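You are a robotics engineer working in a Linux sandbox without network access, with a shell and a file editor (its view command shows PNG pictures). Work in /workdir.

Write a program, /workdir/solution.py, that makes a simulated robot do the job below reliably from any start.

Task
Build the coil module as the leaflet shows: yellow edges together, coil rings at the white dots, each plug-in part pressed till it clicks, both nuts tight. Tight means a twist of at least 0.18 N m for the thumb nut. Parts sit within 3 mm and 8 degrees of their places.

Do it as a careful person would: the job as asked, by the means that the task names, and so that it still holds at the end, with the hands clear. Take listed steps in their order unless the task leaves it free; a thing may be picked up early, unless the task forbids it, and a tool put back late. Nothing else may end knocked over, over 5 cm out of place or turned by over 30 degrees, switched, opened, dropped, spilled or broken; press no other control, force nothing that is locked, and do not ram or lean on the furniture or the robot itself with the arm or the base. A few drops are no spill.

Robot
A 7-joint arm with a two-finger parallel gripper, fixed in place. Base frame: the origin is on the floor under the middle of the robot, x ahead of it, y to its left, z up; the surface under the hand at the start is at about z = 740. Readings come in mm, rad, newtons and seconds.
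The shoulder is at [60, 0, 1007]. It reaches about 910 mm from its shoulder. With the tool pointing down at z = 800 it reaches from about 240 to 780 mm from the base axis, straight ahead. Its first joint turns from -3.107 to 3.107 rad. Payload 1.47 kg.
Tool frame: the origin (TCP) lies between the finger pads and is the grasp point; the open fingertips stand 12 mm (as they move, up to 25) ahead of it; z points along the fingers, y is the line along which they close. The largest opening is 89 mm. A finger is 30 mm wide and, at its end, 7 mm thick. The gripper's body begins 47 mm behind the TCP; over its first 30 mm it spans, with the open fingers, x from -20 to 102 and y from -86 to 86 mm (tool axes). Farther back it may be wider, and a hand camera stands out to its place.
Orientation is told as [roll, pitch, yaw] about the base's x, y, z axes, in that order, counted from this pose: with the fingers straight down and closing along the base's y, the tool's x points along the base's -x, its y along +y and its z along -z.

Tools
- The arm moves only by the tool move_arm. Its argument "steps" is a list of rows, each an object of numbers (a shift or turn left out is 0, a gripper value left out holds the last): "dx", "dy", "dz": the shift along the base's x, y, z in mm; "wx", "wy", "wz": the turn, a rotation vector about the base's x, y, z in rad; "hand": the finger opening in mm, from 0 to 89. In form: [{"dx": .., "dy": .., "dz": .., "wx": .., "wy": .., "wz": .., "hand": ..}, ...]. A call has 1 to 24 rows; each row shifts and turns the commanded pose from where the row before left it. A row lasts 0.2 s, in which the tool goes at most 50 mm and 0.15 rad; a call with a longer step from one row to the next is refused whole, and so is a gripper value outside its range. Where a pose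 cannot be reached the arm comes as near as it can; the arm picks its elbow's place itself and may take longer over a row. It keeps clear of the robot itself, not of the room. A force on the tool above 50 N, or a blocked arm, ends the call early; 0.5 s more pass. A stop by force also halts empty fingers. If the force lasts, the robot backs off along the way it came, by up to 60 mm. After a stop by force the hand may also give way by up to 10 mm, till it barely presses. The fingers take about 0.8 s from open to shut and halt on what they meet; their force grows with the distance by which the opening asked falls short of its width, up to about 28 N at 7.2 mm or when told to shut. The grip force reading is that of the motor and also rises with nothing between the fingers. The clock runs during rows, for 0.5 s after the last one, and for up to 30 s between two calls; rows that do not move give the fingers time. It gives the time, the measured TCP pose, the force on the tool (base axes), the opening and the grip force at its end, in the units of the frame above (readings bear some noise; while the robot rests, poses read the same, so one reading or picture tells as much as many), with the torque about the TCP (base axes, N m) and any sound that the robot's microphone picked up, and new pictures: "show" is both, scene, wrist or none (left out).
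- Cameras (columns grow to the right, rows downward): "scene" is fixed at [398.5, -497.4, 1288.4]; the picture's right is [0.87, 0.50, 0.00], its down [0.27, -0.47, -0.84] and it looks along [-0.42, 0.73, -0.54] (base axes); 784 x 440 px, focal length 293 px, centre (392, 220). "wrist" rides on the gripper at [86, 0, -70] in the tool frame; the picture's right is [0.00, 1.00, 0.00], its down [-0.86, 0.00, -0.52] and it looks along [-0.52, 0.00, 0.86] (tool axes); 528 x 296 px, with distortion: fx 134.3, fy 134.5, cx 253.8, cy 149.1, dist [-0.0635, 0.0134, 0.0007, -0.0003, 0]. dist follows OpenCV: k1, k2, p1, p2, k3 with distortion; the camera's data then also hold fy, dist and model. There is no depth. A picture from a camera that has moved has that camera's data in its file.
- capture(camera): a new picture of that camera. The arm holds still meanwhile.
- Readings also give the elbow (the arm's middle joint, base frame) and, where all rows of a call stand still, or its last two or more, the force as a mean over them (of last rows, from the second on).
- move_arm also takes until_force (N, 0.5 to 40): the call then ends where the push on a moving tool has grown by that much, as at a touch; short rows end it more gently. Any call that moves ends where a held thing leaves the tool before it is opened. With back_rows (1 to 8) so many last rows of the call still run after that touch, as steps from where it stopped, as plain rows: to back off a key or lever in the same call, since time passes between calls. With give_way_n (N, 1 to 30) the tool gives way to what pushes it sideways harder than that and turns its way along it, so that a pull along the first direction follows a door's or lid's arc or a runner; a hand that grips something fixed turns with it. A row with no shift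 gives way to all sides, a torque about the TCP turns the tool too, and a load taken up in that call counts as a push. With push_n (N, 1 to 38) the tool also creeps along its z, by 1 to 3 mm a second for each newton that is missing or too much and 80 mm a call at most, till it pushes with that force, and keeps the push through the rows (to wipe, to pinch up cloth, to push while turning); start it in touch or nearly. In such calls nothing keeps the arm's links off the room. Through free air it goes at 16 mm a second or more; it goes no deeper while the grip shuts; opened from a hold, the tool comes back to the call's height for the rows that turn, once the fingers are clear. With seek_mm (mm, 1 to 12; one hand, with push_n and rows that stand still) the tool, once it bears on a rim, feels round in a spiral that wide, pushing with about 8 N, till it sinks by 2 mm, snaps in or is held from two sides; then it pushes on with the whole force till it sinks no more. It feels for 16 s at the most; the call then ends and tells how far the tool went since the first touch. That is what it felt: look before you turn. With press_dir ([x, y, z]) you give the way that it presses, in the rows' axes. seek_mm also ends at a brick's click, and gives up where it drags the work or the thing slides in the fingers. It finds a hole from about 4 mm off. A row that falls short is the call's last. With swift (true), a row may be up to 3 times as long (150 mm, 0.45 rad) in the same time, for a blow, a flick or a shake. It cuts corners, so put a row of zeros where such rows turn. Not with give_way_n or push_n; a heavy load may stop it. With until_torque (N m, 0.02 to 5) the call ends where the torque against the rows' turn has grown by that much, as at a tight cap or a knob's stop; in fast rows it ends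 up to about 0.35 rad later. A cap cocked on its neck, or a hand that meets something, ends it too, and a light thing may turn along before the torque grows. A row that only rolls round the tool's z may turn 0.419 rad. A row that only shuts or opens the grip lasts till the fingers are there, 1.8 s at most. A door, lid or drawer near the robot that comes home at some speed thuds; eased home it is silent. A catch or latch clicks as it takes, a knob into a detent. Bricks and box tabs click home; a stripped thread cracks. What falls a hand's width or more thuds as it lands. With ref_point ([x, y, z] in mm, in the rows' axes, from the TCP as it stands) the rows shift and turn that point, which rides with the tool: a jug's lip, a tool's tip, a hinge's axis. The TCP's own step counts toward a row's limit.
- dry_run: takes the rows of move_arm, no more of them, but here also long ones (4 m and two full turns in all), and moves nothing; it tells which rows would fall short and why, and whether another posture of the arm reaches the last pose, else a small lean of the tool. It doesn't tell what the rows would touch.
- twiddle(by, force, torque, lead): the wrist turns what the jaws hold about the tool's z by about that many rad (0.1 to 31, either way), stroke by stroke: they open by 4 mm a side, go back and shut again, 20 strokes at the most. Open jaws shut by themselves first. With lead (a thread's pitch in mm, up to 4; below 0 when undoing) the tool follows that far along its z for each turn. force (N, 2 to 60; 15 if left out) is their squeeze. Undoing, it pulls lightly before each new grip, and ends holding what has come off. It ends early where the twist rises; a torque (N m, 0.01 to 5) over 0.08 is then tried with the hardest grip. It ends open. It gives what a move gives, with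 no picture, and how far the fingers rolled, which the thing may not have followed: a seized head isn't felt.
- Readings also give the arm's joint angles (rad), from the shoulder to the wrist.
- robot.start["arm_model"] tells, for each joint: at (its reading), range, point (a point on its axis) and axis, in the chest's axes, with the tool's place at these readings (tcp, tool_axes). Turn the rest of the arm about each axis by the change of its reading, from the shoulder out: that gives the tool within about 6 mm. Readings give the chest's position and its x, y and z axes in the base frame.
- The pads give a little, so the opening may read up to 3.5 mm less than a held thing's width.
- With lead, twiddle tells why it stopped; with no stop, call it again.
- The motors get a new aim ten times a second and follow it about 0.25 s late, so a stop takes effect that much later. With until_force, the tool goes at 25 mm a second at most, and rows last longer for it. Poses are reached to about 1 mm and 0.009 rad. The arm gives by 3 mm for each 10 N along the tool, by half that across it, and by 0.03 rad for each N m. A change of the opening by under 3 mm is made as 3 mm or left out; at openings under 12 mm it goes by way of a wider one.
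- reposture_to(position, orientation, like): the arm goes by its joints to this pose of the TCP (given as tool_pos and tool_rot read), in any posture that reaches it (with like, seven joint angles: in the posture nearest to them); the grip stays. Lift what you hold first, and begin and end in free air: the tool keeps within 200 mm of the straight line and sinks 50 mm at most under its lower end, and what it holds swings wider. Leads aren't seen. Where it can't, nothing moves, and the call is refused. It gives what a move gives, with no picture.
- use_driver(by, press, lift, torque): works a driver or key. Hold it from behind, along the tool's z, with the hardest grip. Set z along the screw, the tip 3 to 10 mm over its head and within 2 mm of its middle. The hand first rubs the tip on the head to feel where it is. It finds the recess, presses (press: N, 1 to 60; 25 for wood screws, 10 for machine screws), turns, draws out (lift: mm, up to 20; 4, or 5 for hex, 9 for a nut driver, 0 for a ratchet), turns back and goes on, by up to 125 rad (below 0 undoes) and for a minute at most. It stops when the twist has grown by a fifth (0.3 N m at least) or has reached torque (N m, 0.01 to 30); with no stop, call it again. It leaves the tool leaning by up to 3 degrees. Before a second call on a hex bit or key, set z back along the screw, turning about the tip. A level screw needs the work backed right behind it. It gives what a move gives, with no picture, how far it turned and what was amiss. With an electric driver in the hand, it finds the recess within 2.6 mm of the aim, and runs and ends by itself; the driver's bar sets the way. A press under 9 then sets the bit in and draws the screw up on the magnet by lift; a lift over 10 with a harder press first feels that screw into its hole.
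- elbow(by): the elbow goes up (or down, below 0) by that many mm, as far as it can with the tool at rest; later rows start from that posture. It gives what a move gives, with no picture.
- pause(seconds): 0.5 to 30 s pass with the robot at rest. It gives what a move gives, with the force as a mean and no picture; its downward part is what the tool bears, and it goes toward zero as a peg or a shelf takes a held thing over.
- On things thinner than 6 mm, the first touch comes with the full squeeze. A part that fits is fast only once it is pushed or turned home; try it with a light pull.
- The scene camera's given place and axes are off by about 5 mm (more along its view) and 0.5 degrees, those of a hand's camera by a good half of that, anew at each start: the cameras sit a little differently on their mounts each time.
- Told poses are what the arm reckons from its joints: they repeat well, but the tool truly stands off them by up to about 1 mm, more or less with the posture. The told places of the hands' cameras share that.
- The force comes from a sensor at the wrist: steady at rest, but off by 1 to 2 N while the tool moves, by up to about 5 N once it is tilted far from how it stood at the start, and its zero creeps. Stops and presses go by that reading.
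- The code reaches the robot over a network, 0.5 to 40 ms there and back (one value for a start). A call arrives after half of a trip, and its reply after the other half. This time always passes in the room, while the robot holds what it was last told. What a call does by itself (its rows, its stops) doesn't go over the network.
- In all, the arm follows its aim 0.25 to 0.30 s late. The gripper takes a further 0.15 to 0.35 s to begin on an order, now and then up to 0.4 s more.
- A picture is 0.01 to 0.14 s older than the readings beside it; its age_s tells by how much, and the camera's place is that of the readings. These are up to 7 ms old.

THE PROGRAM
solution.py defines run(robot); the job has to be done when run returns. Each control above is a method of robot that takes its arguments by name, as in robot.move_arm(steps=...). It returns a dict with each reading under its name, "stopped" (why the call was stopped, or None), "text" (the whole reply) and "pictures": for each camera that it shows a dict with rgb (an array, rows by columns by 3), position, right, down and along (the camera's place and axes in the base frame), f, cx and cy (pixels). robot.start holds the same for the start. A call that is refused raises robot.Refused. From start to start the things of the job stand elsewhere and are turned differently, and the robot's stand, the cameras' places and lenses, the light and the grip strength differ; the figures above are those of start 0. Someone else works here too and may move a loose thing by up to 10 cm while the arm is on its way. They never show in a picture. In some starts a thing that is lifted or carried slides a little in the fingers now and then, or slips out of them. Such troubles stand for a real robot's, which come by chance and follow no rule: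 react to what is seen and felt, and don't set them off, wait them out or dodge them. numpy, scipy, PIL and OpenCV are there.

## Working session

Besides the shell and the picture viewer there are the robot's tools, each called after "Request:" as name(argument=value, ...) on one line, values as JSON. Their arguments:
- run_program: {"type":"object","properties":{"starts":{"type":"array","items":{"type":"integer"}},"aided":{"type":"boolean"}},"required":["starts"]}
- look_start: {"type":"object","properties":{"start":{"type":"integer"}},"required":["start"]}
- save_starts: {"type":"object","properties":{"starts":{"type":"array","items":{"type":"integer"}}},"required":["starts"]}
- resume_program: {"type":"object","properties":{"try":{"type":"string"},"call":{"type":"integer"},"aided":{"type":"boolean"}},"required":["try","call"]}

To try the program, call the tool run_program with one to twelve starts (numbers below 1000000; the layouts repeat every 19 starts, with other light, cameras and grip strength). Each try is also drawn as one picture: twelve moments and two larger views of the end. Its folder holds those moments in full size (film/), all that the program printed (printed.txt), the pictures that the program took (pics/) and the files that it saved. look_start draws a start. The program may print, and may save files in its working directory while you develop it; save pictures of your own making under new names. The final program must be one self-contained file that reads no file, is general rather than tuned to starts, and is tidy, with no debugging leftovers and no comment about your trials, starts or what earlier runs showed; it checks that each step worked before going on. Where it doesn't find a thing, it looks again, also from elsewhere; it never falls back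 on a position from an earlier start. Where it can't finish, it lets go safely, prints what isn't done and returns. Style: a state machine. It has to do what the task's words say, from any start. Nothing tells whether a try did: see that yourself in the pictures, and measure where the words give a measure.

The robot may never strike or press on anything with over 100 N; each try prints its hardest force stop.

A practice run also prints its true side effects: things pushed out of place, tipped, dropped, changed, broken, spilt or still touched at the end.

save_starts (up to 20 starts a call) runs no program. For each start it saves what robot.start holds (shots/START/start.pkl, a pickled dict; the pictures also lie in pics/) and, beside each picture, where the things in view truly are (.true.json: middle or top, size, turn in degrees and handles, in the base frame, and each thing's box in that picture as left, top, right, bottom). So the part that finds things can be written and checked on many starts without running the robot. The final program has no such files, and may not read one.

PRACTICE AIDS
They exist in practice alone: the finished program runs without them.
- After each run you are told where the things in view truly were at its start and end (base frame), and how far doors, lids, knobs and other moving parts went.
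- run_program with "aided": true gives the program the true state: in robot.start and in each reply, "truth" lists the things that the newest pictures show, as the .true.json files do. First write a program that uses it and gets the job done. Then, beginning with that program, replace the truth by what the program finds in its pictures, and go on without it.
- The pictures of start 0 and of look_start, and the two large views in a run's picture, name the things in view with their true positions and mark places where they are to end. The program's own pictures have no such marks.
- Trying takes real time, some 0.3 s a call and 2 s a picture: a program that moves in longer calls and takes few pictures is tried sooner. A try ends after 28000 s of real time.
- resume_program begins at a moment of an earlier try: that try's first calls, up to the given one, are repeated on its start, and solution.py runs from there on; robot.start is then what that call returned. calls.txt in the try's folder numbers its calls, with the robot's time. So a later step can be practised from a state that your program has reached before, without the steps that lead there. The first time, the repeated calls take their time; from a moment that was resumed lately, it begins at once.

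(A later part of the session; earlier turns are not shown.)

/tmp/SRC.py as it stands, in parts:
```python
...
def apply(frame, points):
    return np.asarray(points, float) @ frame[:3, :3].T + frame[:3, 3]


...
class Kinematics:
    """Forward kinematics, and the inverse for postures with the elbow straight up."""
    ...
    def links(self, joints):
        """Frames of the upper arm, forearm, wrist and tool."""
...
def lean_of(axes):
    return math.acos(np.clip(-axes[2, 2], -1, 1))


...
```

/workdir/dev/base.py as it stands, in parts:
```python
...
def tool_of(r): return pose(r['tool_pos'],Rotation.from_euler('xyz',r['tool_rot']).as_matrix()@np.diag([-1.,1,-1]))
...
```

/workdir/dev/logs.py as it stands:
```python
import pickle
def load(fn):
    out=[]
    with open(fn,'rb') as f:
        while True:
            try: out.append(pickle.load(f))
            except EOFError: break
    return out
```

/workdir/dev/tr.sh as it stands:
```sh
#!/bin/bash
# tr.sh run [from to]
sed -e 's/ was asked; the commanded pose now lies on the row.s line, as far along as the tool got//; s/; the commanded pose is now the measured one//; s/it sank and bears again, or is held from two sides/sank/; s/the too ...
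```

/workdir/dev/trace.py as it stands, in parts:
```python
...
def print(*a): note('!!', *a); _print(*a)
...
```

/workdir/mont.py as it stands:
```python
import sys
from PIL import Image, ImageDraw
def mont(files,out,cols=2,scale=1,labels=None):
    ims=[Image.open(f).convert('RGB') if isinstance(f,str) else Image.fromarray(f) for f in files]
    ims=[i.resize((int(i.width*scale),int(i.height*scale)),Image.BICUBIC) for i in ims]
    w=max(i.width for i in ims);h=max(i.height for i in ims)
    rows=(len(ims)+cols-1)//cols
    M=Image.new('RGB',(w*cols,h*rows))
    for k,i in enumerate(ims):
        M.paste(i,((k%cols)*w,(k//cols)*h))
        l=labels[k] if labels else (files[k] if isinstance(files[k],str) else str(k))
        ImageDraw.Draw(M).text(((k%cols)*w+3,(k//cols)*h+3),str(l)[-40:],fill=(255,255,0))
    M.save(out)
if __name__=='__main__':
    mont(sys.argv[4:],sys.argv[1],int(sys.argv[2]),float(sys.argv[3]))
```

```bash
cd /workdir; export OMP_NUM_THREADS=1; W=170 dev/tr.sh 024_start19 | grep -v "module by\|seating" | grep -B9 -A7 "does not get\|SHORT\|REFUSED" | head -60; for s in 25 28 29; do grep -c "SHORT\|REFUSED" runs/024_start$s/trace.txt; done; for s in 19 25; do W=170 dev/tr.sh 024_start$s | grep -v "module by" | awk '/FIT sleeve/{p=1} p' | grep -v "in_hand\|'uf': 6\| 0.0 F"; done
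```

```text
[227 t=446 r=687] plug
      228 {'uf': 3} F[ 0.4 -0.3  1.1] gap 2.4 left 8.6 off [0.  0.7]  #6: touch 
      229 {'push_n': 24, 'seek_mm': 4} F[ 0.3 -0.8  1.4] gap 2.4 left 1.3 off [0.  0.6] snap #3: sank went [-0.1, -0.2, -6.6]
      230 14.0 F[ 0.5 -0.1  0. ] gap 13.9 left -0.0 off [0.  0.7]   
[231 t=455 r=698] inspect
    coil 0.59 at [209.2 476.2 754.4] tilt 71 
    FIT coil w7 o19/19 lean 56>15 c5.3 hold [19.  18.8 76.2]
      251 {'uf': 6} F[0.1 0.  0. ] gap 19.2   
      252 0.0 F[0.2 0.2 0. ] gap 6.7   
      256 REFUSED reposture_to was refused: it found no way there; nothing moved
      257 REFUSED reposture_to was refused: it found no way there; nothing moved
      258 REFUSED reposture_to was refused: it found no way there; nothing moved
      in_hand [0.6 0.  0.5] [-0.   0.8 -0. ]
[265 t=506 r=752] plug
      266 {'uf': 3} F[ 0.4 -0.6  1.3] gap 6.5 left 7.1 off [-0.1  0.2]  #6: touch 
      267 {'push_n': 24, 'seek_mm': 4} F[-0.1 -1.4  3.3] gap 6.7 left -0.6 off [0.8 0.9] snap #3: sank went [5.3, 6.0, -9.3]
      268 19.0 F[ 0.6 -0.6  0. ] gap 18.7 left -0.7 off [0.8 0.8]   
[269 t=522 r=777] inspect
    coil 0.64 at [-44.3 587.8 747.3] tilt 84 
--
      310 0.0 F[ 0.7 -0.4  0. ] gap 2.4   
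      in_hand [ 0.1 -0.   2.3] [-0.   0.6 -0. ]
[323 t=621 r=899] plug
      324 {'uf': 3} F[ 0.1 -0.6  0.9] gap 2.4 left 6.5 off [0.  0.3]  #7: touch 
      325 {'push_n': 24, 'seek_mm': 4} F[0.5 0.1 0.6] gap 2.4 left -0.9 off [ 0.7 -0.4] snap #3: sank went [-0.1, -0.6, -7.2]
      326 14.0 F[ 0.5 -0.6 -0.1] gap 13.9 left -2.0 off [ 1.1 -0. ]   
[327 t=636 r=921] inspect
    coil 0.52 at [119.3 403.6 751.1] tilt 96 
    stop coil w7 o19/19 lean 59>38 c4.2 hold [19.  18.2 56.5]
      342 REFUSED reposture_to was refused: it found no way there; nothing moved
      343 SHORT row 9 (row 9: the arm would meet the robot's body; short by 16.0 mm and 0.122 rad)
      344 SHORT row 1 (row 1: the arm would meet the robot's body; short by 26.0 mm and 0.0 rad)
      345 SHORT row 1 (row 1: the arm would meet the robot's body; short by 20.0 mm and 0.0 rad)
      346 SHORT row 1 (row 1: the arm would meet the robot's body; short by 20.0 mm and 0.0 rad)
      347 REFUSED reposture_to was refused: it found no way there; nothing moved
!! pick: the arm does not get to a pose
[347 t=673 r=950] recover
      348 19.0 F[ 0.4 -0.1 -0.4] gap 18.7   
      349 SHORT row 1 (row 1: the arm would meet the robot's body; short by 10.0 mm and 0.0 rad)
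[349 t=674 r=951] inspect
      351 SHORT row 1 (row 1: the arm would meet the robot's body; short by 27.0 mm and 0.0 rad)
      352 SHORT row 1 (row 1: the arm would meet the robot's body; short by 44.0 mm and 0.0 rad)
      353 SHORT row 1 (row 1: the arm would meet the robot's body; short by 41.0 mm and 0.0 rad)
    coil 0.53 at [119.4 403.8 751.1] tilt 96 
    stop coil w7 o19/19 lean 14>83 c4.6 hold [19.  20.3 53.2]
      371 {'uf': 6} F[ 0.3 -0.4 -0.2] gap 19.2   
      372 0.0 F[ 0.3 -0.2 -0.2] gap 6.5   
      in_hand [-2.2  0.   0. ] [ 0.  -0.6 -0. ]
[380 t=730 r=1007] set_down
      381 {'uf': 3} F[ 0.7 -0.5 -0.6] gap 6.5 left -0.8 off [0.2 0.1]  #9: touch 
0
0
0
    FIT sleeve w15 o27/27 lean 0>0 c0.0 hold [ 0.  -2.  72.5]
[988 t=1865 r=2253] thread
      989 {'uf': 5} F[-0.1 -0.6  0.1] gap 14.9 left 90.4 off [0.6 0.1]  #4: touch 
      990 {'uf': 5} F[-0.3 -0.9  0.3] gap 14.9 left 78.1 off [0.8 0.2]  #5: touch 
      991 {'uf': 5} F[-0.1 -0.8  1.2] gap 14.9 left 0.9 off [-0.5 -0.5]  #22: touch 
      992 27.0 F[-0.1 -0.4  0.4] gap 26.9 left 0.8 off [-0.5 -0.5]   
      seating -1.5 0.39
[994 t=1875 r=2276] inspect
    sleeve 0.67 at [412.4 195.3 787.2] tilt 0 
    FIT sleeve w15 o27/23 lean 0>0 c0.2 hold [ 0.  -2.  72.5]
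[1020 t=1935 r=2351] thread
      1021 {'uf': 5} F[ 0.1 -0.3 -0.6] gap 14.9 left 89.7 off [-0.1 -0.1]  #4: touch 
      1022 {'uf': 5} F[-0.9 -3.   0.8] gap 14.9 left 1.3 off [ 1.1 -0.6]  #24: touch 
      1023 23.0 F[-0.2 -0.5  0.4] gap 22.8 left 1.2 off [1.  0.8]   
      seating -0.5 0.47
[1025 t=1944 r=2375] inspect
    cover 0.61 at [758.3 195.  773.3] tilt 0 
    FIT cover w60 o72/72 lean 7>8 c1.3 hold [ 0.  -0.4 27. ]
[1050 t=1994 r=2434] thread
      1051 {'uf': 5} F[ 0.  -0.4 -1.6] gap 60.0 left 3.0 off [ 0.1 -0.1]  #8: touch 
      1052 {'push_n': 5} F[-0.6 -1.1  4.1] gap 60.0 left 1.8 off [-0.2  0.2]   
      1053 72.0 F[-0.1 -0.3  0.3] gap 71.5 left 2.0 off [-0.9 -0.1]   
      seating 1.5 0.47
[1055 t=2004 r=2463] inspect
    nut 0.81 at [449.6 241.4 747.2] tilt 0 
    FIT nut w26 o38/38 lean 0>0 c0.1 hold [ 0.   0.  28.2]
[1079 t=2050 r=2524] screw
      1080 {'uf': 3} F[-1.9 -1.9  0. ] gap 25.2 left 9.2 off [-0.3 -0.4]  #7: touch 
      1081 {'push_n': 6, 'seek_mm': 3} F[ 0.3 -0.2  0.6] gap 25.2 left 4.9 off [-1.1 -0.9]  #3: sank went [-0.6, -0.3, -4.3]
      1082 {'by': 25, 'lead': 1.0, 'torque': 0.27} F[ 0.2 -0.5  0.3] gap 37.9 left 1.3 off [-1.4 -1.3]   moment: [0.07, 0.04, 0.02] | fingers rolled: 18.326 | strokes: 7
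      1083 {'by': 25, 'lead': 1.0, 'torque': 0.27} F[ 0.3 -0.7 -0.1] gap 37.9 left -1.7 off [-1.3 -1. ]   moment: [0.1, 0.05, 0.02] | fingers rolled: 15.708 | strokes: 6
      1085 {'by': 25, 'lead': 1.0, 'torque': 0.27} F[ 0.3 -0.7  0.3] gap 38.4 left 2.2 off [-1.1 -0.2]  the twist at the wrist rose to the torque asked for moment: [0.1, 
      1086 38.0 F[ 0.2 -0.7  0.2] gap 38.4 left 2.2 off [-1.  -0.2]   
      seating 0.0 0.54
[1088 t=2223 r=2931] inspect
    nut 0.79 at [226.8 379.7 747.5] tilt 0 
    FIT nut w26 o38/38 lean 0>0 c0.1 hold [ 0.   0.  28.2]
[1115 t=2278 r=2996] screw
      1116 {'uf': 3} F[ 0.3 -0.9  0.8] gap 25.7 left 4.7 off [-0.2 -0.1]  #8: touch 
      1117 {'push_n': 6} F[-1.8 -2.2  5.7] gap 25.7 left 4.6 off [-0.2 -0. ]   
      1118 {'by': 25, 'lead': 1.0, 'torque': 0.27} F[ 0.3 -0.7  0. ] gap 38.4 left 2.7 off [ 0.2 -0.2]   moment: [0.11, 0.06, 0.02] | fingers rolled: 16.755 | strokes: 6
      1119 {'by': 25, 'lead': 1.0, 'torque': 0.27} F[ 0.4 -0.9 -0.1] gap 38.4 left 0.3 off [-0.6 -0.8]   moment: [0.14, 0.07, 0.02] | fingers rolled: 15.708 | strokes: 6
      1120 {'by': 25, 'lead': 1.0, 'torque': 0.27} F[ 0.2 -0.8  0.2] gap 38.4 left -0.0 off [-0.8  0.3]  the twist at the wrist rose to the torque asked for moment: [0.12
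      1121 38.0 F[ 0.2 -0.7  0. ] gap 38.4 left -0.0 off [-0.8  0.3]   
      seating -1.5 0.57
[1123 t=2444 r=3796] finish
!! The coil module is built.
END 493 MB 354 s cpu 20
    FIT sleeve w15 o27/23 lean 0>0 c0.2 hold [ 0.  -2.  72.5]
[866 t=1672 r=2135] thread
      867 {'uf': 5} F[-0.5  0.2  0. ] gap 14.8 left 2.2 off [0.5 0.6]   
      868 {'uf': 5} F[-0.6  0.5  0. ] gap 14.8 left 1.2 off [0.4 0.9]  #2: touch 
      869 23.0 F[-0.4 -0.1  0. ] gap 22.6 left 1.2 off [0.3 0.7]   
      seating 1.0 0.44
[871 t=1681 r=2150] inspect
    sleeve 0.65 at [234.5 423.7 787.6] tilt 1 
    FIT sleeve w15 o27/23 lean 1>0 c0.2 hold [ 0.  -2.  72.5]
[897 t=1738 r=2226] thread
      898 {'uf': 5} F[-0.4 -0.1  0. ] gap 14.8 left 1.6 off [-0.3  0.8]   
      899 {'uf': 5} F[-1.1 -0.3  0.5] gap 14.8 left 0.0 off [-0.1  1. ]  #2: touch 
      900 23.0 F[-0.6 -0.1 -0.1] gap 22.6 left -0.1 off [-0.1  1. ]   
      seating 0.0 0.41
[902 t=1748 r=2241] inspect
    cover 0.59 at [645.3 256.3 772.9] tilt 0 
    FIT cover w60 o72/72 lean 0>0 c0.8 hold [ 0.   0.  25.3]
[923 t=1791 r=2293] thread
      924 {'uf': 5} F[-0.4  0.2 -1.4] gap 60.1 left 1.6 off [-0.5 -0.3]  #7: touch 
      925 {'push_n': 5} F[0.2 0.5 3.4] gap 60.1 left 1.6 off [-0.5  0.2]   
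      926 72.0 F[-0.5 -0.1 -0.2] gap 72.2 left 1.7 off [-0.8 -0.1]   
      seating -0.5 0.40
[928 t=1800 r=2315] inspect
    nut 0.76 at [267.3 356.4 757.5] tilt 1 
    FIT nut w26 o38/38 lean 1>0 c0.1 hold [ 0.  -2.  28.2]
[955 t=1852 r=2384] screw
      956 {'uf': 3} F[-0.8  0.6  0.2] gap 25.7 left 4.8 off [-0.6  0.5]  #7: touch 
      957 {'push_n': 6} F[-2.  -2.8  6.2] gap 25.7 left 4.8 off [-0.6  0.5]   
      958 {'by': 25, 'lead': 1.0, 'torque': 0.27} F[-0.6  0.3 -0.3] gap 38.2 left 2.3 off [-1.7 -2.2]   moment: [-0.03, -0.09, -0.03] | fingers rolled: 18.5 | strokes: 7
      959 {'by': 25, 'lead': 1.0, 'torque': 0.27} F[-0.8  0.2 -0.2] gap 38.2 left -0.9 off [-0.8 -2.2]   moment: [-0.03, -0.12, -0.02] | fingers rolled: 15.359 | strokes:
      960 {'by': 25, 'lead': 1.0, 'torque': 0.27} F[-0.7  0.  -0.2] gap 38.2 left -0.6 off [0.  1.7]  the twist at the wrist rose to the torque asked for moment: [-0.01, 
      961 38.0 F[-0.7  0.2 -0.1] gap 38.2 left -0.6 off [0.  1.7]   
      seating -0.5 0.57
[963 t=2017 r=2734] inspect
    nut 0.81 at [311.  208.4 747.5] tilt 0 
    FIT nut w26 o38/38 lean 0>0 c0.9 hold [ 0.   0.  28.2]
[993 t=2075 r=2791] screw
      994 {'uf': 3} F[-1.2 -0.1 -0.1] gap 25.4 left 5.1 off [-0.7 -0.2]  #7: touch 
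      995 {'push_n': 6} F[-3.6 -2.2  6.3] gap 25.4 left 5.1 off [-0.6 -0.2]   
      996 {'by': 25, 'lead': 1.0, 'torque': 0.27} F[-0.5  0.2 -0.4] gap 38.2 left 3.2 off [-0.4  0.2]   moment: [-0.01, -0.06, -0.02] | fingers rolled: 16.406 | strokes: 
      997 {'by': 25, 'lead': 1.0, 'torque': 0.27} F[-0.8  0.4 -0.1] gap 38.2 left 1.5 off [-0.4  0.4]   moment: [-0.05, -0.11, -0.03] | fingers rolled: 15.708 | strokes: 
      998 {'by': 25, 'lead': 1.0, 'torque': 0.27} F[-1.   0.3 -0.2] gap 38.2 left 0.1 off [-0.8  0. ]  the twist at the wrist rose to the torque asked for moment: [-0.04,
      999 38.0 F[-0.7  0.4 -0.3] gap 38.2 left 0.1 off [-0.7  0. ]   
      seating 0.0 0.57
[1001 t=2238 r=3120] finish
!! The coil module is built.
END 498 MB 360 s cpu 20
```

```bash
cd /workdir; export OMP_NUM_THREADS=1; cat > dev/x.py <<'E'
from base import *
L=load('runs/024_start19/log.pkl')
kin=Kinematics(L[0][2])
for i in [*range(252,265),*range(337,356)]:
    n,k,r=L[i]
    if n=='capture': print(i,n);continue
    if isinstance(r,tuple): print(i,'refused',np.array(k['position']).round(),np.array(k['like']));continue
    print(i,n[:4],len(k.get('steps',[])),r['tool_pos'],np.array(r['joint angles']),'lean %.0f'%np.degrees(lean_of(tool_of(r)[:3,:3])),np.array(k['like']) if 'like' in k else '')
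print(kin.shoulder,kin.upper,kin.fore,kin.hand)
L=load('runs/024_start29/log.pkl');print(L[607][1],L[606][2]['text'][:400])
E
python dev/x.py
```

```text
252 move 1 [203.0, 437.2, 786.5] [ 1.55  0.63  0.04  2.66  0.64 -1.1   0.09] lean 56 
253 move 3 [203.1, 437.3, 800.1] [ 1.55  0.57  0.04  2.68  0.66 -1.07  0.07] lean 56 
254 move 2 [202.3, 437.4, 832.9] [ 1.56  0.43  0.05  2.72  0.72 -0.99 -0.01] lean 56 
255 move 5 [202.1, 437.4, 983.6] [ 1.63 -0.1   0.1   2.59  1.42 -0.66 -0.81] lean 56 
256 refused [ 162.  616. 1017.] [ 1.39  0.11  0.07  2.1   0.95  0.14 -0.51]
257 refused [ 230.  615. 1019.] [ 1.16  0.32  0.03  1.61  0.49  0.94 -0.2 ]
258 refused [ 389.  443. 1022.] [0.92 0.53 0.   1.13 0.03 1.74 0.1 ]
259 move 19 [389.5, 443.1, 900.7] [ 1.34  0.62 -0.57  1.44  0.32  1.45 -0.09] lean 15 
260 repo 0 [389.4, 442.9, 901.0] [ 0.93  0.55 -0.01  1.44  0.03  1.41  0.09] lean 15 [0.92 0.55 0.   1.45 0.03 1.41 0.09]
261 move 2 [389.3, 442.9, 900.8] [ 0.93  0.55 -0.01  1.44  0.03  1.41  0.09] lean 15 
262 move 2 [388.5, 442.9, 866.0] [ 0.93  0.58 -0.    1.5   0.03  1.32  0.09] lean 15 
263 capture
264 move 3 [389.8, 443.3, 852.8] [ 0.92  0.61 -0.    1.49  0.03  1.31  0.09] lean 16 
337 capture
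338 move 2 [122.1, 405.6, 820.2] [ 1.    0.06  0.42  2.45 -0.04  0.63 -2.08] lean 0 
339 move 3 [121.5, 404.8, 900.0] [ 1.11 -0.12  0.3   2.37  0.05  0.88 -2.14] lean 0 
340 repo 0 [25.3, 478.9, 869.8] [ 1.21  0.    0.44  2.5   0.51  0.26 -1.49] lean 25 [ 1.45 -0.    0.2   2.51  0.51  0.25 -1.48]
341 repo 0 [41.2, 465.2, 850.1] [ 1.81  0.12  0.09  2.64  0.99 -0.37 -0.83] lean 38 [ 1.8   0.12  0.1   2.64  0.97 -0.37 -0.82]
342 refused [115. 372. 887.] [ 2.14  0.23  0.    2.77  1.43 -1.   -0.15]
343 move 11 [98.0, 398.7, 807.3] [ 1.79  0.44  0.25  2.7   1.2  -0.95 -0.18] lean 49 
344 move 2 [97.8, 398.5, 812.4] [ 1.79  0.41  0.26  2.7   1.21 -0.94 -0.2 ] lean 49 
345 move 2 [97.9, 398.6, 812.4] [ 1.79  0.41  0.26  2.7   1.22 -0.94 -0.2 ] lean 49 
346 move 2 [97.9, 398.6, 812.4] [ 1.79  0.41  0.26  2.7   1.21 -0.94 -0.2 ] lean 49 
347 refused [115. 372. 878.] [ 2.13  0.27  0.    2.78  1.4  -1.01 -0.11]
348 move 1 [97.9, 398.6, 812.4] [ 1.79  0.41  0.26  2.7   1.21 -0.94 -0.2 ] lean 49 
349 move 3 [97.9, 398.6, 812.4] [ 1.79  0.41  0.26  2.7   1.21 -0.94 -0.2 ] lean 49 
350 move 2 [97.9, 398.6, 812.4] [ 1.79  0.41  0.26  2.7   1.21 -0.94 -0.2 ] lean 49 
351 move 3 [97.7, 398.4, 813.3] [ 1.79  0.41  0.26  2.7   1.22 -0.94 -0.21] lean 49 
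352 move 2 [97.8, 398.5, 813.3] [ 1.79  0.41  0.26  2.7   1.22 -0.94 -0.21] lean 49 
353 move 2 [97.8, 398.5, 813.3] [ 1.79  0.41  0.26  2.7   1.22 -0.94 -0.21] lean 49 
354 repo 0 [22.8, 487.1, 822.0] [ 1.67  0.21  0.17  2.55  0.83 -0.26  0.55] lean 33 [ 1.67  0.21  0.17  2.56  0.81 -0.27  0.56]
355 repo 0 [16.8, 489.8, 885.5] [1.55 0.01 0.09 2.41 0.41 0.4  1.33] lean 22 [1.55 0.01 0.09 2.41 0.41 0.4  1.34]
[  59.9    0.1 1007.1] [ 52.53   0.03 293.04] [-77.4   -0.   342.47] [-75.95  -0.01 246.73]
{'steps': [{'dx': 0.0, 'dy': 0.0, 'dz': 5.843775632723616, 'wx': 0.0, 'wy': 0.0, 'wz': 0.0}, {'dx': 0.0, 'dy': 0.0, 'dz': 5.843775632723616, 'wx': 0.0, 'wy': 0.0, 'wz': 0.0}, {'dx': 0.0, 'dy': 0.0, 'dz': 5.843775632723616, 'wx': 0.0, 'wy': 0.0, 'wz': 0.0}]} time: 1208.2
tool_pos: [377.2, 509.8, 812.7]
tool_rot: [0.004, -0.01, -1.061]
contact_force: [-5.6, -4.2, 24.7]
mean force: [-3.96, -2.62, 18.42]
moment: [-0.35, 0.4, -0.04]
finger_gap: 17.6
finger_force: 27.6
joint angles: [0.813, 0.628, 0.248, 1.641, -0.199, 0.899, -0.939]
elbow: [197.1, 164.0, 1214.0]
joints allow a turn about the tool's z of: [4.538, -2.443]
chest position: [-0.5, -0.7, 1007.1
```

```bash
cd /workdir; export OMP_NUM_THREADS=1; cat > dev/x.py <<'E'
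from base import *
rows=[]
for run in sorted(glob.glob('runs/02[234]_*/log.pkl')):
    L=load(run);kin=Kinematics(L[0][2])
    for i,(n,k,r) in enumerate(L[1:],1):
        if isinstance(r,tuple) or 'joint angles' not in r: continue
        q=np.array(r['joint angles'])
        if q[3]>2.5:
            F=kin.links(q);rows.append((run[5:16],i,q,F[1][:3,3],F[2][:3,3],apply(F[3],Z*-247),"robot's body" in r['text']))
    del L
rows.sort(key=lambda r:np.hypot(*r[4][:2]))
seen=set()
for r in rows:
    key=(r[0],r[1]//12,r[6])
    if key in seen: continue
    seen.add(key)
    if len(seen)<24 or r[6] or r[:2]==('024_start19',255): print(r[0],r[1],r[2],'elbow',r[3].round(),'wrist',r[4].round(),'r %.0f'%np.hypot(*r[4][:2]),'j6',r[5].round(),'BLOCKED'*r[6])
E
python dev/x.py
```

```text
022_start10 390 [ 1.52  0.82  0.08  2.77  0.27 -1.48 -0.03] elbow [  69.  250. 1169.] wrist [ 49. 174. 827.] r 180 j6 [ 55. 212. 892.] 
022_start10 660 [-0.38  0.8   0.02  2.84 -1.23 -1.13 -0.56] elbow [ 290.  -91. 1173.] wrist [202. -51. 836.] r 208 j6 [252. -39. 891.] 
022_start10 659 [-0.38  0.8   0.03  2.84 -1.23 -1.13 -0.56] elbow [ 290.  -90. 1173.] wrist [202. -50. 836.] r 208 j6 [252. -38. 891.] 
024_start19 343 [ 1.79  0.44  0.25  2.7   1.2  -0.95 -0.18] elbow [  10.  163. 1251.] wrist [-59. 222. 912.] r 229 j6 [-23. 256. 969.] BLOCKED
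024_start19 348 [ 1.79  0.41  0.26  2.7   1.21 -0.94 -0.2 ] elbow [  10.  158. 1255.] wrist [-60. 223. 917.] r 230 j6 [-23. 256. 974.] 
024_start19 349 [ 1.79  0.41  0.26  2.7   1.21 -0.94 -0.2 ] elbow [  10.  158. 1255.] wrist [-60. 223. 917.] r 230 j6 [-23. 256. 974.] BLOCKED
022_start8/ 420 [ 1.68  0.28 -0.16  2.83  0.43 -0.63  0.03] elbow [  54.  131. 1274.] wrist [ 74. 221. 936.] r 233 j6 [100. 274. 984.] 
022_start8/ 419 [ 1.66  0.28 -0.16  2.83  0.39 -0.64  0.05] elbow [  57.  131. 1274.] wrist [ 79. 220. 935.] r 233 j6 [104. 273. 984.] 
023_start16 1044 [ 0.63  0.81  0.07  2.74 -0.43 -1.38 -0.26] elbow [ 258.  150. 1172.] wrist [198. 124. 827.] r 234 j6 [228. 152. 891.] 
023_start16 1043 [ 0.62  0.7   0.07  2.79 -0.45 -1.33 -0.21] elbow [ 243.  137. 1198.] wrist [201. 123. 850.] r 235 j6 [229. 152. 914.] 
024_start25 490 [ 1.6  -0.42 -0.02  2.76 -1.07  1.34  2.34] elbow [  63.  -71. 1296.] wrist [  59.  228. 1112.] r 236 j6 [  43.  287. 1066.] 
023_start1/ 514 [ 0.94 -0.6   0.14  2.75 -1.07  1.22  2.05] elbow [ -18.  -94. 1279.] wrist [ 154.  185. 1153.] r 241 j6 [ 169.  253. 1123.] 
024_start19 251 [ 1.55  0.63  0.04  2.66  0.64 -1.1   0.09] elbow [  63.  215. 1213.] wrist [ 55. 240. 863.] r 246 j6 [ 76. 278. 926.] 
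024_start19 252 [ 1.55  0.63  0.04  2.66  0.64 -1.1   0.09] elbow [  63.  215. 1213.] wrist [ 55. 240. 863.] r 246 j6 [ 76. 278. 926.] 
022_start10 332 [ 0.34  0.82  1.07  2.75  0.01 -0.82 -1.24] elbow [ 263.  121. 1187.] wrist [ 68. 238. 920.] r 248 j6 [118. 281. 959.] 
023_start15 1086 [ 0.8  -0.32  0.49  2.79  0.24  0.65  0.53] elbow [   9.  -16. 1300.] wrist [ 121.  226. 1071.] r 256 j6 [ 157.  293. 1071.] 
023_start7/ 240 [ 1.45  0.79  0.11  2.56  0.58 -1.25  0.04] elbow [  83.  243. 1177.] wrist [ 55. 250. 827.] r 256 j6 [ 75. 283. 892.] 
023_start7/ 239 [ 1.46  0.7   0.12  2.6   0.61 -1.21  0.02] elbow [  80.  228. 1197.] wrist [ 53. 251. 848.] r 257 j6 [ 74. 283. 913.] 
023_start15 1096 [ 0.98 -0.17  0.29  2.82  0.09  0.49  2.22] elbow [  48.    8. 1304.] wrist [ 130.  223. 1038.] r 258 j6 [ 159.  293. 1039.] 
023_start15 1079 [ 0.76 -0.3   0.51  2.78  0.25  0.65 -2.29] elbow [  10.  -12. 1300.] wrist [ 126.  228. 1072.] r 261 j6 [ 165.  294. 1072.] 
023_start15 544 [ 0.35 -0.32  0.1   2.88  0.69  0.63  1.96] elbow [  18.  -10. 1301.] wrist [ 250.   94. 1059.] r 267 j6 [ 325.   87. 1049.] 
022_start10 337 [ 1.26  0.59  0.04  2.67 -0.51 -1.04 -0.42] elbow [ 121.  197. 1222.] wrist [124. 237. 873.] r 267 j6 [118. 280. 935.] 
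024_start25 495 [ 1.52  0.18 -0.01  2.73 -1.33  1.09  2.88] elbow [  65.  103. 1286.] wrist [ 74. 257. 971.] r 268 j6 [ 41. 283. 907.] 
```

```bash
cd /workdir; wc -l src/*.py; cat src/l_job.py
```

```text
   116 src/a_geometry.py
    86 src/b_kinematics.py
   127 src/c_shapes.py
   162 src/d_view.py
    48 src/e_hand.py
   130 src/f_models.py
   220 src/g_search.py
    57 src/h_relief.py
   202 src/i_arm.py
   187 src/j_grasps.py
   346 src/k_world.py
   440 src/l_job.py
  2121 total
# ---------------------------------------------------------------- the job, as a state machine

MOST_SETBACKS, MOST_TOURS, MOST_SNAGS = 40, 3, 4
THREAD_PITCH, NUT_TORQUE = 1.0, 0.27
# first station along the bench, number of stations, distance from the front edge, side to look from
SURVEY_ROWS = ((-480, 7, 110, -1.3), (450, 6, 330, 0.0), (-420, 6, 440, 1.0), (450, 7, 70, 1.3))


def leaflet_steps():
    """The leaflet's steps in their order: a kind, and the frames on the chassis that its parts go to."""
    seat = BOARD_LEVEL + BOARD_THICKNESS
    steps = [("board", [pose(BOARD_LEVEL * Z)])]
    steps += [(kind, [pose((*at, seat)) for at in places]) for kind, places in SOCKETS.items()]
    steps += [("sleeve", [pose((x, 0, seat)) for x in (-STUD_X, STUD_X)]), ("cover", [pose((seat + 76) * Z)])]
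    return steps + [("nut", [pose((x, 0, seat + 82)) for x in (-STUD_X, STUD_X)])]


def is_over(frame, place):
    return np.linalg.norm((frame - place)[:2, 3]) < 5 and frame[2, 2] > 0.97


def in_hand(move, hold, tool, view, others):
    """How the hand truly holds the thing, from a picture: it may have slid or swung between the pads."""
    kind, shape = move.thing.kind, move.thing.shape
    pinched = tool @ pose(Z * (fingertip(move.pinch.width) - 10))
    relative = inverse(pinched) @ tool @ inverse(hold)
    down = -retreat(tool) @ tool[:3, :3]
    basis = np.array([[*down, 0, 0, 0], [*np.cross(Y, down), 0, 0, 0], [0, 0, 0, *Y]])
    spread = np.array([6.0, 0.8, 0.04])

    def frame_for(slip):
        return pinched @ nudged(np.eye(4), slip @ basis) @ relative

    slips = lattice(np.arange(-2, 16.0), [0], np.arange(-0.4, 0.41, 0.04) * min(1, 60 / shape.radius))
    scores = view.agreement(shape, np.array([frame_for(slip) for slip in slips]), 0.8)[0]
    slip = slips[np.argmax(scores - np.abs(slips) @ (0.006, 0, 0.3))]
    outer = (basis.reshape(-1, 3) @ tool[:3, :3].T).reshape(-1, 6)
    for reach in (2, 1.5, 1.2, 1.2):
        thing = Thing(kind, frame_for(slip))
        edges = Edges(thing, view, reach, in_the_way(thing, view, others))
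        rows, prior = edges.rows(pinched[:3, 3]) @ outer.T, np.diag(1.5 / spread ** 2)
        slip = slip + np.linalg.solve(rows.T @ (rows * edges.weights[:, None]) + prior,
                                      rows.T @ (edges.weights * edges.misses) - prior @ slip)
    return inverse(frame_for(slip)) @ tool


def seating(kind, frame, views):
    """How far above its seat a part is seen to stand, and how well it is seen there."""
    rises = np.arange(-3, 30, 0.5)
    scores = rate(SHAPES[kind], np.array([shifted(frame, Z * rise) for rise in rises]), views, 0.8)
    best = np.argmax(scores - 0.04 * (rises > 3))
    return rises[best], scores[best]


class Job:
    """Each state is a method that returns the next state."""

    def __init__(self, robot):
        self.arm = Arm(robot)
        views = [View(picture, Camera()) for picture in robot.start["pictures"].values()]
        self.world = World(self.arm.kinematics.shoulder, views)
        self.offsets = itertools.cycle((0, 60, -50))    # of the stations, from one tour of the bench to the next
        self.steps = leaflet_steps()
        self.part = None                # the thing being worked on
        self.move = None                # what is planned for it
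        self.hold = None                # the tool's pose in the thing's frame while it is held
        self.attempts = 0               # at fitting it with this hold
        self.module_doubted = self.chassis_slid = False
        self.tours = 0                  # of the bench since the last part was fitted
        self.setbacks = 0

    def run(self, state):
        while state:
            try:
                state = state()
            except (Trouble, ValueError, LookupError) as trouble:       # the last two: pictures that yield nothing
                print(f"{state.__name__}: {trouble}")
                self.setbacks += 1
                state = self.recover if self.setbacks < MOST_SETBACKS and state != self.give_up else self.give_up

    def due(self):
        """The kind whose turn it is, and its free places on the chassis."""
        for kind, places in self.steps:
            free = [place for place in places if not any(np.allclose(place, frame) for _, frame in self.world.fitted)]
            if free:
                return kind, free
        return None, []

    def look_at(self, point, sides, height, slant=0.25):
        """Pictures of a point from several sides."""
        relief, views = self.world.relief(), []
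        for side in sides:
            tool = self.arm.viewpoint(point, side, height, slant, relief)
            if tool is not None:
                self.arm.travel(tool, relief, hand=WIDE_OPEN)
                views.append(self.arm.look())
        return views

    def look_round(self, point, close=False):
        """Pictures of a point from all round, beginning on the side that the hand is nearest to."""
        way = np.sign(wrap(heading(self.arm.tool[:3, 0]) - heading(point - self.arm.kinematics.shoulder))) or 1
        if close:
            views = self.look_at(point, way * np.array((2.1, 0.7, -0.7, -2.1)), 150, 0.55)
        else:
            views = self.look_at(point, way * np.array((1.6, 0, -1.6)), 220)
        if len(views) < 2:
            raise Trouble("a place cannot be looked at")
        return views

    # ---- finding

    def survey(self):
        """Goes over the whole bench, each time by other stations."""
        if self.tours >= MOST_TOURS:
            return self.give_up
        bench, views, offset = self.world.bench, [], next(self.offsets)
        self.tours += 1
        for first, count, depth, side in SURVEY_ROWS:
            for station in np.linspace(first, -first, count):
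                views += self.look_at(apply(bench, (station + offset, depth + offset, 0)), [side], 215)
        self.world.take_stock(views)
        self.world.snags.clear()
        return self.find_module

    def find_module(self):
        """Looks at the chassis from near, and follows it if it has been moved."""
        world = self.world
        views = self.look_round(world.chassis.frame[:3, 3])
        if world.locate_module(views, wide=True) < MODULE_SCORE:
            return self.survey
        self.module_doubted = False
        if not world.fitted and not self.chassis_slid and (move := world.chassis_move(self.arm.kinematics)):
            self.part, self.move = world.chassis, move
            return self.slide_chassis
        return self.choose

    def slide_chassis(self):
        """Slides the chassis a little nearer, so that the hand gets at all of it."""
        arm, move = self.arm, self.move
        self.chassis_slid = True
        self.close_on(move.thing)
        arm.follow([move.target @ self.hold], step=4.0)
        self.world.chassis.frame = self.let_go().frame
        return self.find_module

    def choose(self):
        """Picks the part that is to be fitted next."""
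        kind, _ = self.due()
        if kind is None:
            return self.finish
        if self.module_doubted:
            return self.find_module
        candidates = [thing for thing in self.world.candidates(kind) if len(self.world.snags_at(thing)) < MOST_SNAGS]
        if not candidates:
            return self.survey
        self.part = candidates[0]
        return self.inspect

    def inspect(self):
        """Looks at the part and its neighbours closely, and follows it if it has been moved."""
        world, old = self.world, self.part
        if old.kind in COUNTS:
            views = self.look_round(old.centre, close=True)
            world.find_loose(views, pose((*old.centre[:2], TABLE_Z), world.bench[:3, :3]), 135, 135, doubted=old)
        else:
            world.find_askew(old, self.look_round(old.centre))
        distances = {np.linalg.norm(thing.centre - old.centre): thing for thing in world.candidates(old.kind)}
        if min(distances, default=np.inf) > 30:
            print(f"the {old.kind} is not where it was")
            world.snags.append((old.centre, None))
            return self.choose
        self.part = distances[min(distances)]
        if self.part.score < CLOSE_SCORE.get(old.kind, 0):
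            print(f"what looked like a {old.kind} is something else")
            world.forget(self.part)
            return self.choose
        return self.plan

    def plan(self):
        """Finds a way to fit the part or to place it better; failing that twice, to clear a neighbour away."""
        world, kinematics, part = self.world, self.arm.kinematics, self.part
        goals = [world.chassis.frame @ place for place in self.due()[1]]
        goals = [goal for goal in goals if is_over(part.frame, goal)] or goals
        self.move = world.plan(kinematics, part, goals)
        if self.move is None:
            world.snags.append((part.centre, None))
            clearing = len(world.snags_at(part)) > 1 and world.clearing(kinematics, part, goals)
            if not clearing:
                print(f"there is no way to take the {part.kind} as it lies")
                return self.choose
            self.part, self.move = clearing
        return self.pick

    # ---- taking

    def pick(self):
        """Grips the part and lifts it."""
        thing = self.move.thing
        self.close_on(thing)
        self.world.forget(self.part)
        self.attempts = 0
        if thing.kind == "nut" and is_over(thing.frame, self.move.target):
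            self.move.target = shifted(self.arm.tool @ inverse(self.hold), -Z * self.height_left())
            return self.screw
        if not self.arm.shift(retreat(self.arm.tool) * 14, step=5.0):
            raise Trouble(f"the {thing.kind} did not come up")
        return self.carry

    def close_on(self, thing):
        """Hovers over the thing, checks that it is still there, and grips it."""
        arm, world, move = self.arm, self.world, self.move
        grasp = thing.frame @ move.hold
        back = retreat(grasp) * self.clearance(thing, grasp, move.opening)
        arm.travel(shifted(grasp, back), world.relief(), hand=move.opening)
        view = arm.look()
        seen = improve(thing.kind, thing.frame, [view], FLAT, 1.0, 200)
        if seen.score < 0.6 * LEAST_SCORE[thing.kind] or np.linalg.norm(seen.centre - thing.centre) > 5:
            raise Trouble(f"the {thing.kind} is not as it was seen")
        fit([thing], [view], [FLAT], world.things(self.part), (2, 1.5, 1.2))
        grasp = thing.frame @ move.hold
        arm.settle(shifted(grasp, back * 0.8), 0.8)
        arm.touch(grasp, 6, 4.0)
        hold = move.hold @ pose(apply(inverse(grasp), arm.tool[:3, 3]) * (1, 0, 1))
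        planned, reached = move.pinch.under_pads(np.array([move.hold[:3, 3], hold[:3, 3]]))[0]
        if reached < 0.55 * planned:
            raise Trouble(f"the fingers met something over the {thing.kind}")
        arm.grip(0)
        if not -3.5 < arm.gap - move.pinch.width < 2.0 or arm.gap < 0.5:
            raise Trouble(f"the {thing.kind} is not between the pads as it should be")
        self.take_hold(hold)

    @staticmethod
    def clearance(thing, tool, opening):
        """How far the hand must rise for the fingertips to be well over the thing."""
        return apply(thing.frame, thing.shape.extremes)[:, 2].max() - apply(tool, Z * fingertip(opening))[2] + 19

    def take_hold(self, hold):
        shape = self.move.thing.shape
        self.hold = hold
        self.arm.load = apply(inverse(hold), np.r_[shape.extremes, shape.skin[0][::6]])

    def let_go(self):
        """Opens the fingers and draws them clear of the thing; returns where it is left."""
        arm, move = self.arm, self.move
        thing = Thing(move.thing.kind, arm.tool @ inverse(self.hold), 1.0)
        arm.grip(move.release)
        self.hold, arm.load = None, arm.load[:0]
        arm.shift(retreat(arm.tool) * self.clearance(thing, arm.tool, move.release), step=12.0)
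        return thing

    def carry(self):
        """Brings the thing over its target and lines it up by sight, first from high up, then from near."""
        arm, move, kind = self.arm, self.move, self.move.thing.kind
        relief, entry = self.world.relief(), Z * (self.entry_height() + 6)
        arm.travel(arm.over(shifted(move.target @ self.hold, entry + 15 * Z), relief, 15), relief)
        view = arm.look()
        self.take_hold(in_hand(move, self.hold, arm.tool, view, self.world.things()))
        aimed = move.slotted or move.final and kind != "board"
        if aimed:
            self.aim(view)
        goal = shifted(move.target @ self.hold, entry)
        if not arm.follow([shifted(goal, Z * max(0, arm.tool[2, 3] - goal[2, 3] - 10)), shifted(goal, 12 * Z), goal], step=25.0):
            raise Trouble(f"the {kind} met something on its way down")
        if aimed:
            self.aim(arm.look())
        arm.settle(shifted(move.target @ self.hold, entry), 0.4 if move.final or move.slotted else 1.0)
        if not move.final:
            return self.set_down
        return self.plug if kind in SOCKETS else self.screw if kind == "nut" else self.thread

    def aim(self, view):
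        """Corrects the target by where the picture shows the module, or the tray."""
        world, move, kind = self.world, self.move, self.move.thing.kind
        held = self.arm.tool @ inverse(self.hold)
        view.cover([apply(held, piece) for piece in move.thing.shape.pieces[kind == "cover":]])
        base = world.big["tray"] if move.slotted else world.chassis
        place = inverse(base.frame) @ move.target
        if move.slotted:
            fit([base], [view], [FLAT], world.things(base), (2, 1.5, 1.2))
        elif world.locate_module([view]) < MODULE_SCORE:
            self.module_doubted = True
            raise Trouble("the module is not where it was")
        move.target = base.frame @ place

    def entry_height(self):
        return self.world.entry_height(self.move.thing.kind, self.move.target) if self.move.final else SOCKET_HEIGHT

    def height_left(self):
        """How far the held thing is over its target."""
        return (self.arm.tool @ inverse(self.hold))[2, 3] - self.move.target[2, 3]

    # ---- putting

    def set_down(self):
        """Leaves the thing where it can be taken anew; feels for the fuse's slot."""
        arm, move = self.arm, self.move
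        for aside in (0, 1.5, -1.5, 3, -3) if move.slotted else [0]:
            goal = move.target @ pose(aside * Y) @ self.hold
            if aside:
                arm.shift(3 * Z)
                arm.settle(shifted(goal, Z * self.height_left()))
            arm.touch(shifted(goal, -10 * Z), 3)
            if self.height_left() < 4:
                break
        if move.slotted and self.height_left() > 4:
            arm.shift(15 * Z)
            raise Trouble("the fuse does not go into its slot on the tray")
        self.let_go()
        self.part = Thing(move.thing.kind, move.target, 1.0)
        self.world.remember(self.part)
        if self.module_doubted or self.part.kind != self.due()[0]:
            return self.choose
        return self.plan if move.thing.kind in SOCKETS and move.target[2, 2] > 0.999 else self.inspect

    def plug(self):
        """Feels the part into its socket and presses till it clicks."""
        arm = self.arm
        arm.heard = ""
        arm.touch(self.move.target @ self.hold, 3)
        presses = ((10, None), (20, None), (26, 3)) if self.move.thing.kind == "fuse" else ((24, 4), (32, None))
        for force, seek in presses:
            if "snap" not in arm.heard and (force < 30 or self.height_left() < SOCKET_HEIGHT - 2):
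                arm.press(force, seek)
        if "snap" not in arm.heard:
            return self.try_again
        self.let_go()
        return self.count_in

    def thread(self):
        """Lowers the board, a sleeve or the cover over the studs, feeling round wherever it catches."""
        arm, seeks = self.arm, 0
        for _ in range(8):
            before = self.height_left()
            arm.touch(shifted(self.move.target @ self.hold, -6 * Z), 5, 4.0)
            if self.move.thing.kind == "cover" and self.height_left() < 8:
                arm.wiggle(5, 1.8)
            if self.height_left() < 3.5:
                self.let_go()
                return self.verify
            if self.height_left() > before - 2:
                seeks += 1
                if seeks > 3:
                    break
                arm.press(8, seek=4 if self.height_left() > 8 else 2)
        return self.try_again

    def screw(self):
        """Starts the nut on its stud and turns it till it is tight."""
        arm = self.arm
        arm.touch(self.move.target @ self.hold, 3)
        arm.press(6, seek=3 if self.height_left() > self.entry_height() - 2 else None)
        if self.height_left() > self.entry_height() - 1:
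            return self.try_again
        for _ in range(7):
            if self.height_left() < -1:
                arm.shift(Z * (1 - self.height_left()))
            arm.call("twiddle", by=25, lead=THREAD_PITCH, torque=NUT_TORQUE)
            if "torque asked" in (arm.reading["stopped"] or ""):
                self.let_go()
                return self.verify
        self.part = self.let_go()
        self.world.remember(self.part)
        raise Trouble("the nut did not get tight")

    def try_again(self):
        """Lifts the thing off and lines it up once more."""
        self.attempts += 1
        self.arm.shift(Z * (self.entry_height() + 10 - self.height_left()), step=8.0)
        if self.attempts >= (1 if self.move.thing.kind == "board" else 3):
            self.module_doubted = True
            raise Trouble(f"the {self.move.thing.kind} does not go in")
        return self.carry

    def verify(self):
        """Checks by sight that the part sits in its place; in doubt, from all round."""
        world, kind, place = self.world, self.move.thing.kind, self.place_aimed_at()
        rise, score = seating(kind, self.move.target, [self.arm.look()])
        if score < 0.8 * LEAST_SCORE[kind] or rise > 3:
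            views = self.look_round(apply(self.move.target, SHAPES[kind].middle))
            world.locate_module(views)
            rise, score = seating(kind, world.chassis.frame @ place, views)
        if score < 0.5 * LEAST_SCORE[kind] or rise > 4:
            self.part = Thing(kind, shifted(world.chassis.frame @ place, Z * rise), 1.0)
            world.remember(self.part)
            self.module_doubted = True
            raise Trouble(f"the {kind} is not seen in its place")
        return self.count_in

    def place_aimed_at(self):
        return min(self.due()[1], key=lambda place: gap_between(self.world.chassis.frame @ place, self.move.target)[0])

    def count_in(self):
        self.world.add_fitted(self.move.thing.kind, self.place_aimed_at())
        self.tours = 0
        return self.look_under if self.move.thing.kind == "board" else self.choose

    def look_under(self):
        """Looks at what the board has hidden."""
        world, place = self.world, self.move.thing.centre
        views = self.look_round(place)
        world.find_big("board rest", views, place)
        world.find_loose(views, pose((*place[:2], TABLE_Z), world.bench[:3, :3]), 170, 170)
        return self.choose

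    # ---- ending

    def recover(self):
        """Puts back what the hand holds, or gets the empty hand clear; then looks at the part again."""
        arm, move = self.arm, self.move
        if self.hold is not None and arm.gap > max(0.5, move.pinch.width - 4):
            self.world.snags.append((move.thing.centre, move.thing.frame @ move.hold))
            move.target, move.release, move.final, move.slotted = move.thing.frame, move.opening, False, False
            return self.carry
        if self.hold is not None:
            self.part = Thing(move.thing.kind, arm.tool @ inverse(self.hold))
            self.part.frame = grounded(self.part.shape, self.part.frame[None], 10)[0]
            self.world.remember(self.part)
        self.hold, arm.load = None, arm.load[:0]
        if move is None:
            return self.survey
        self.world.snags.append((self.part.centre, move.thing.frame @ move.hold))
        arm.grip(max(arm.gap, move.opening))
        arm.shift(retreat(arm.tool) * 30, step=10.0)
        return self.inspect if self.part.kind == self.due()[0] else self.choose

    def give_up(self):
        kind, places = self.due()
        print(f"Not done: {len(places)} x {kind}, and the steps after it.")
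        if self.hold is not None:
            self.arm.touch(shifted(self.arm.tool, Z * (TABLE_Z - self.arm.tool[2, 3])), 3)
            self.let_go()

    def finish(self):
        self.arm.shift(Z * 40)
        print("The coil module is built.")


def run(robot):
    job = Job(robot)
    job.run(job.survey)
```

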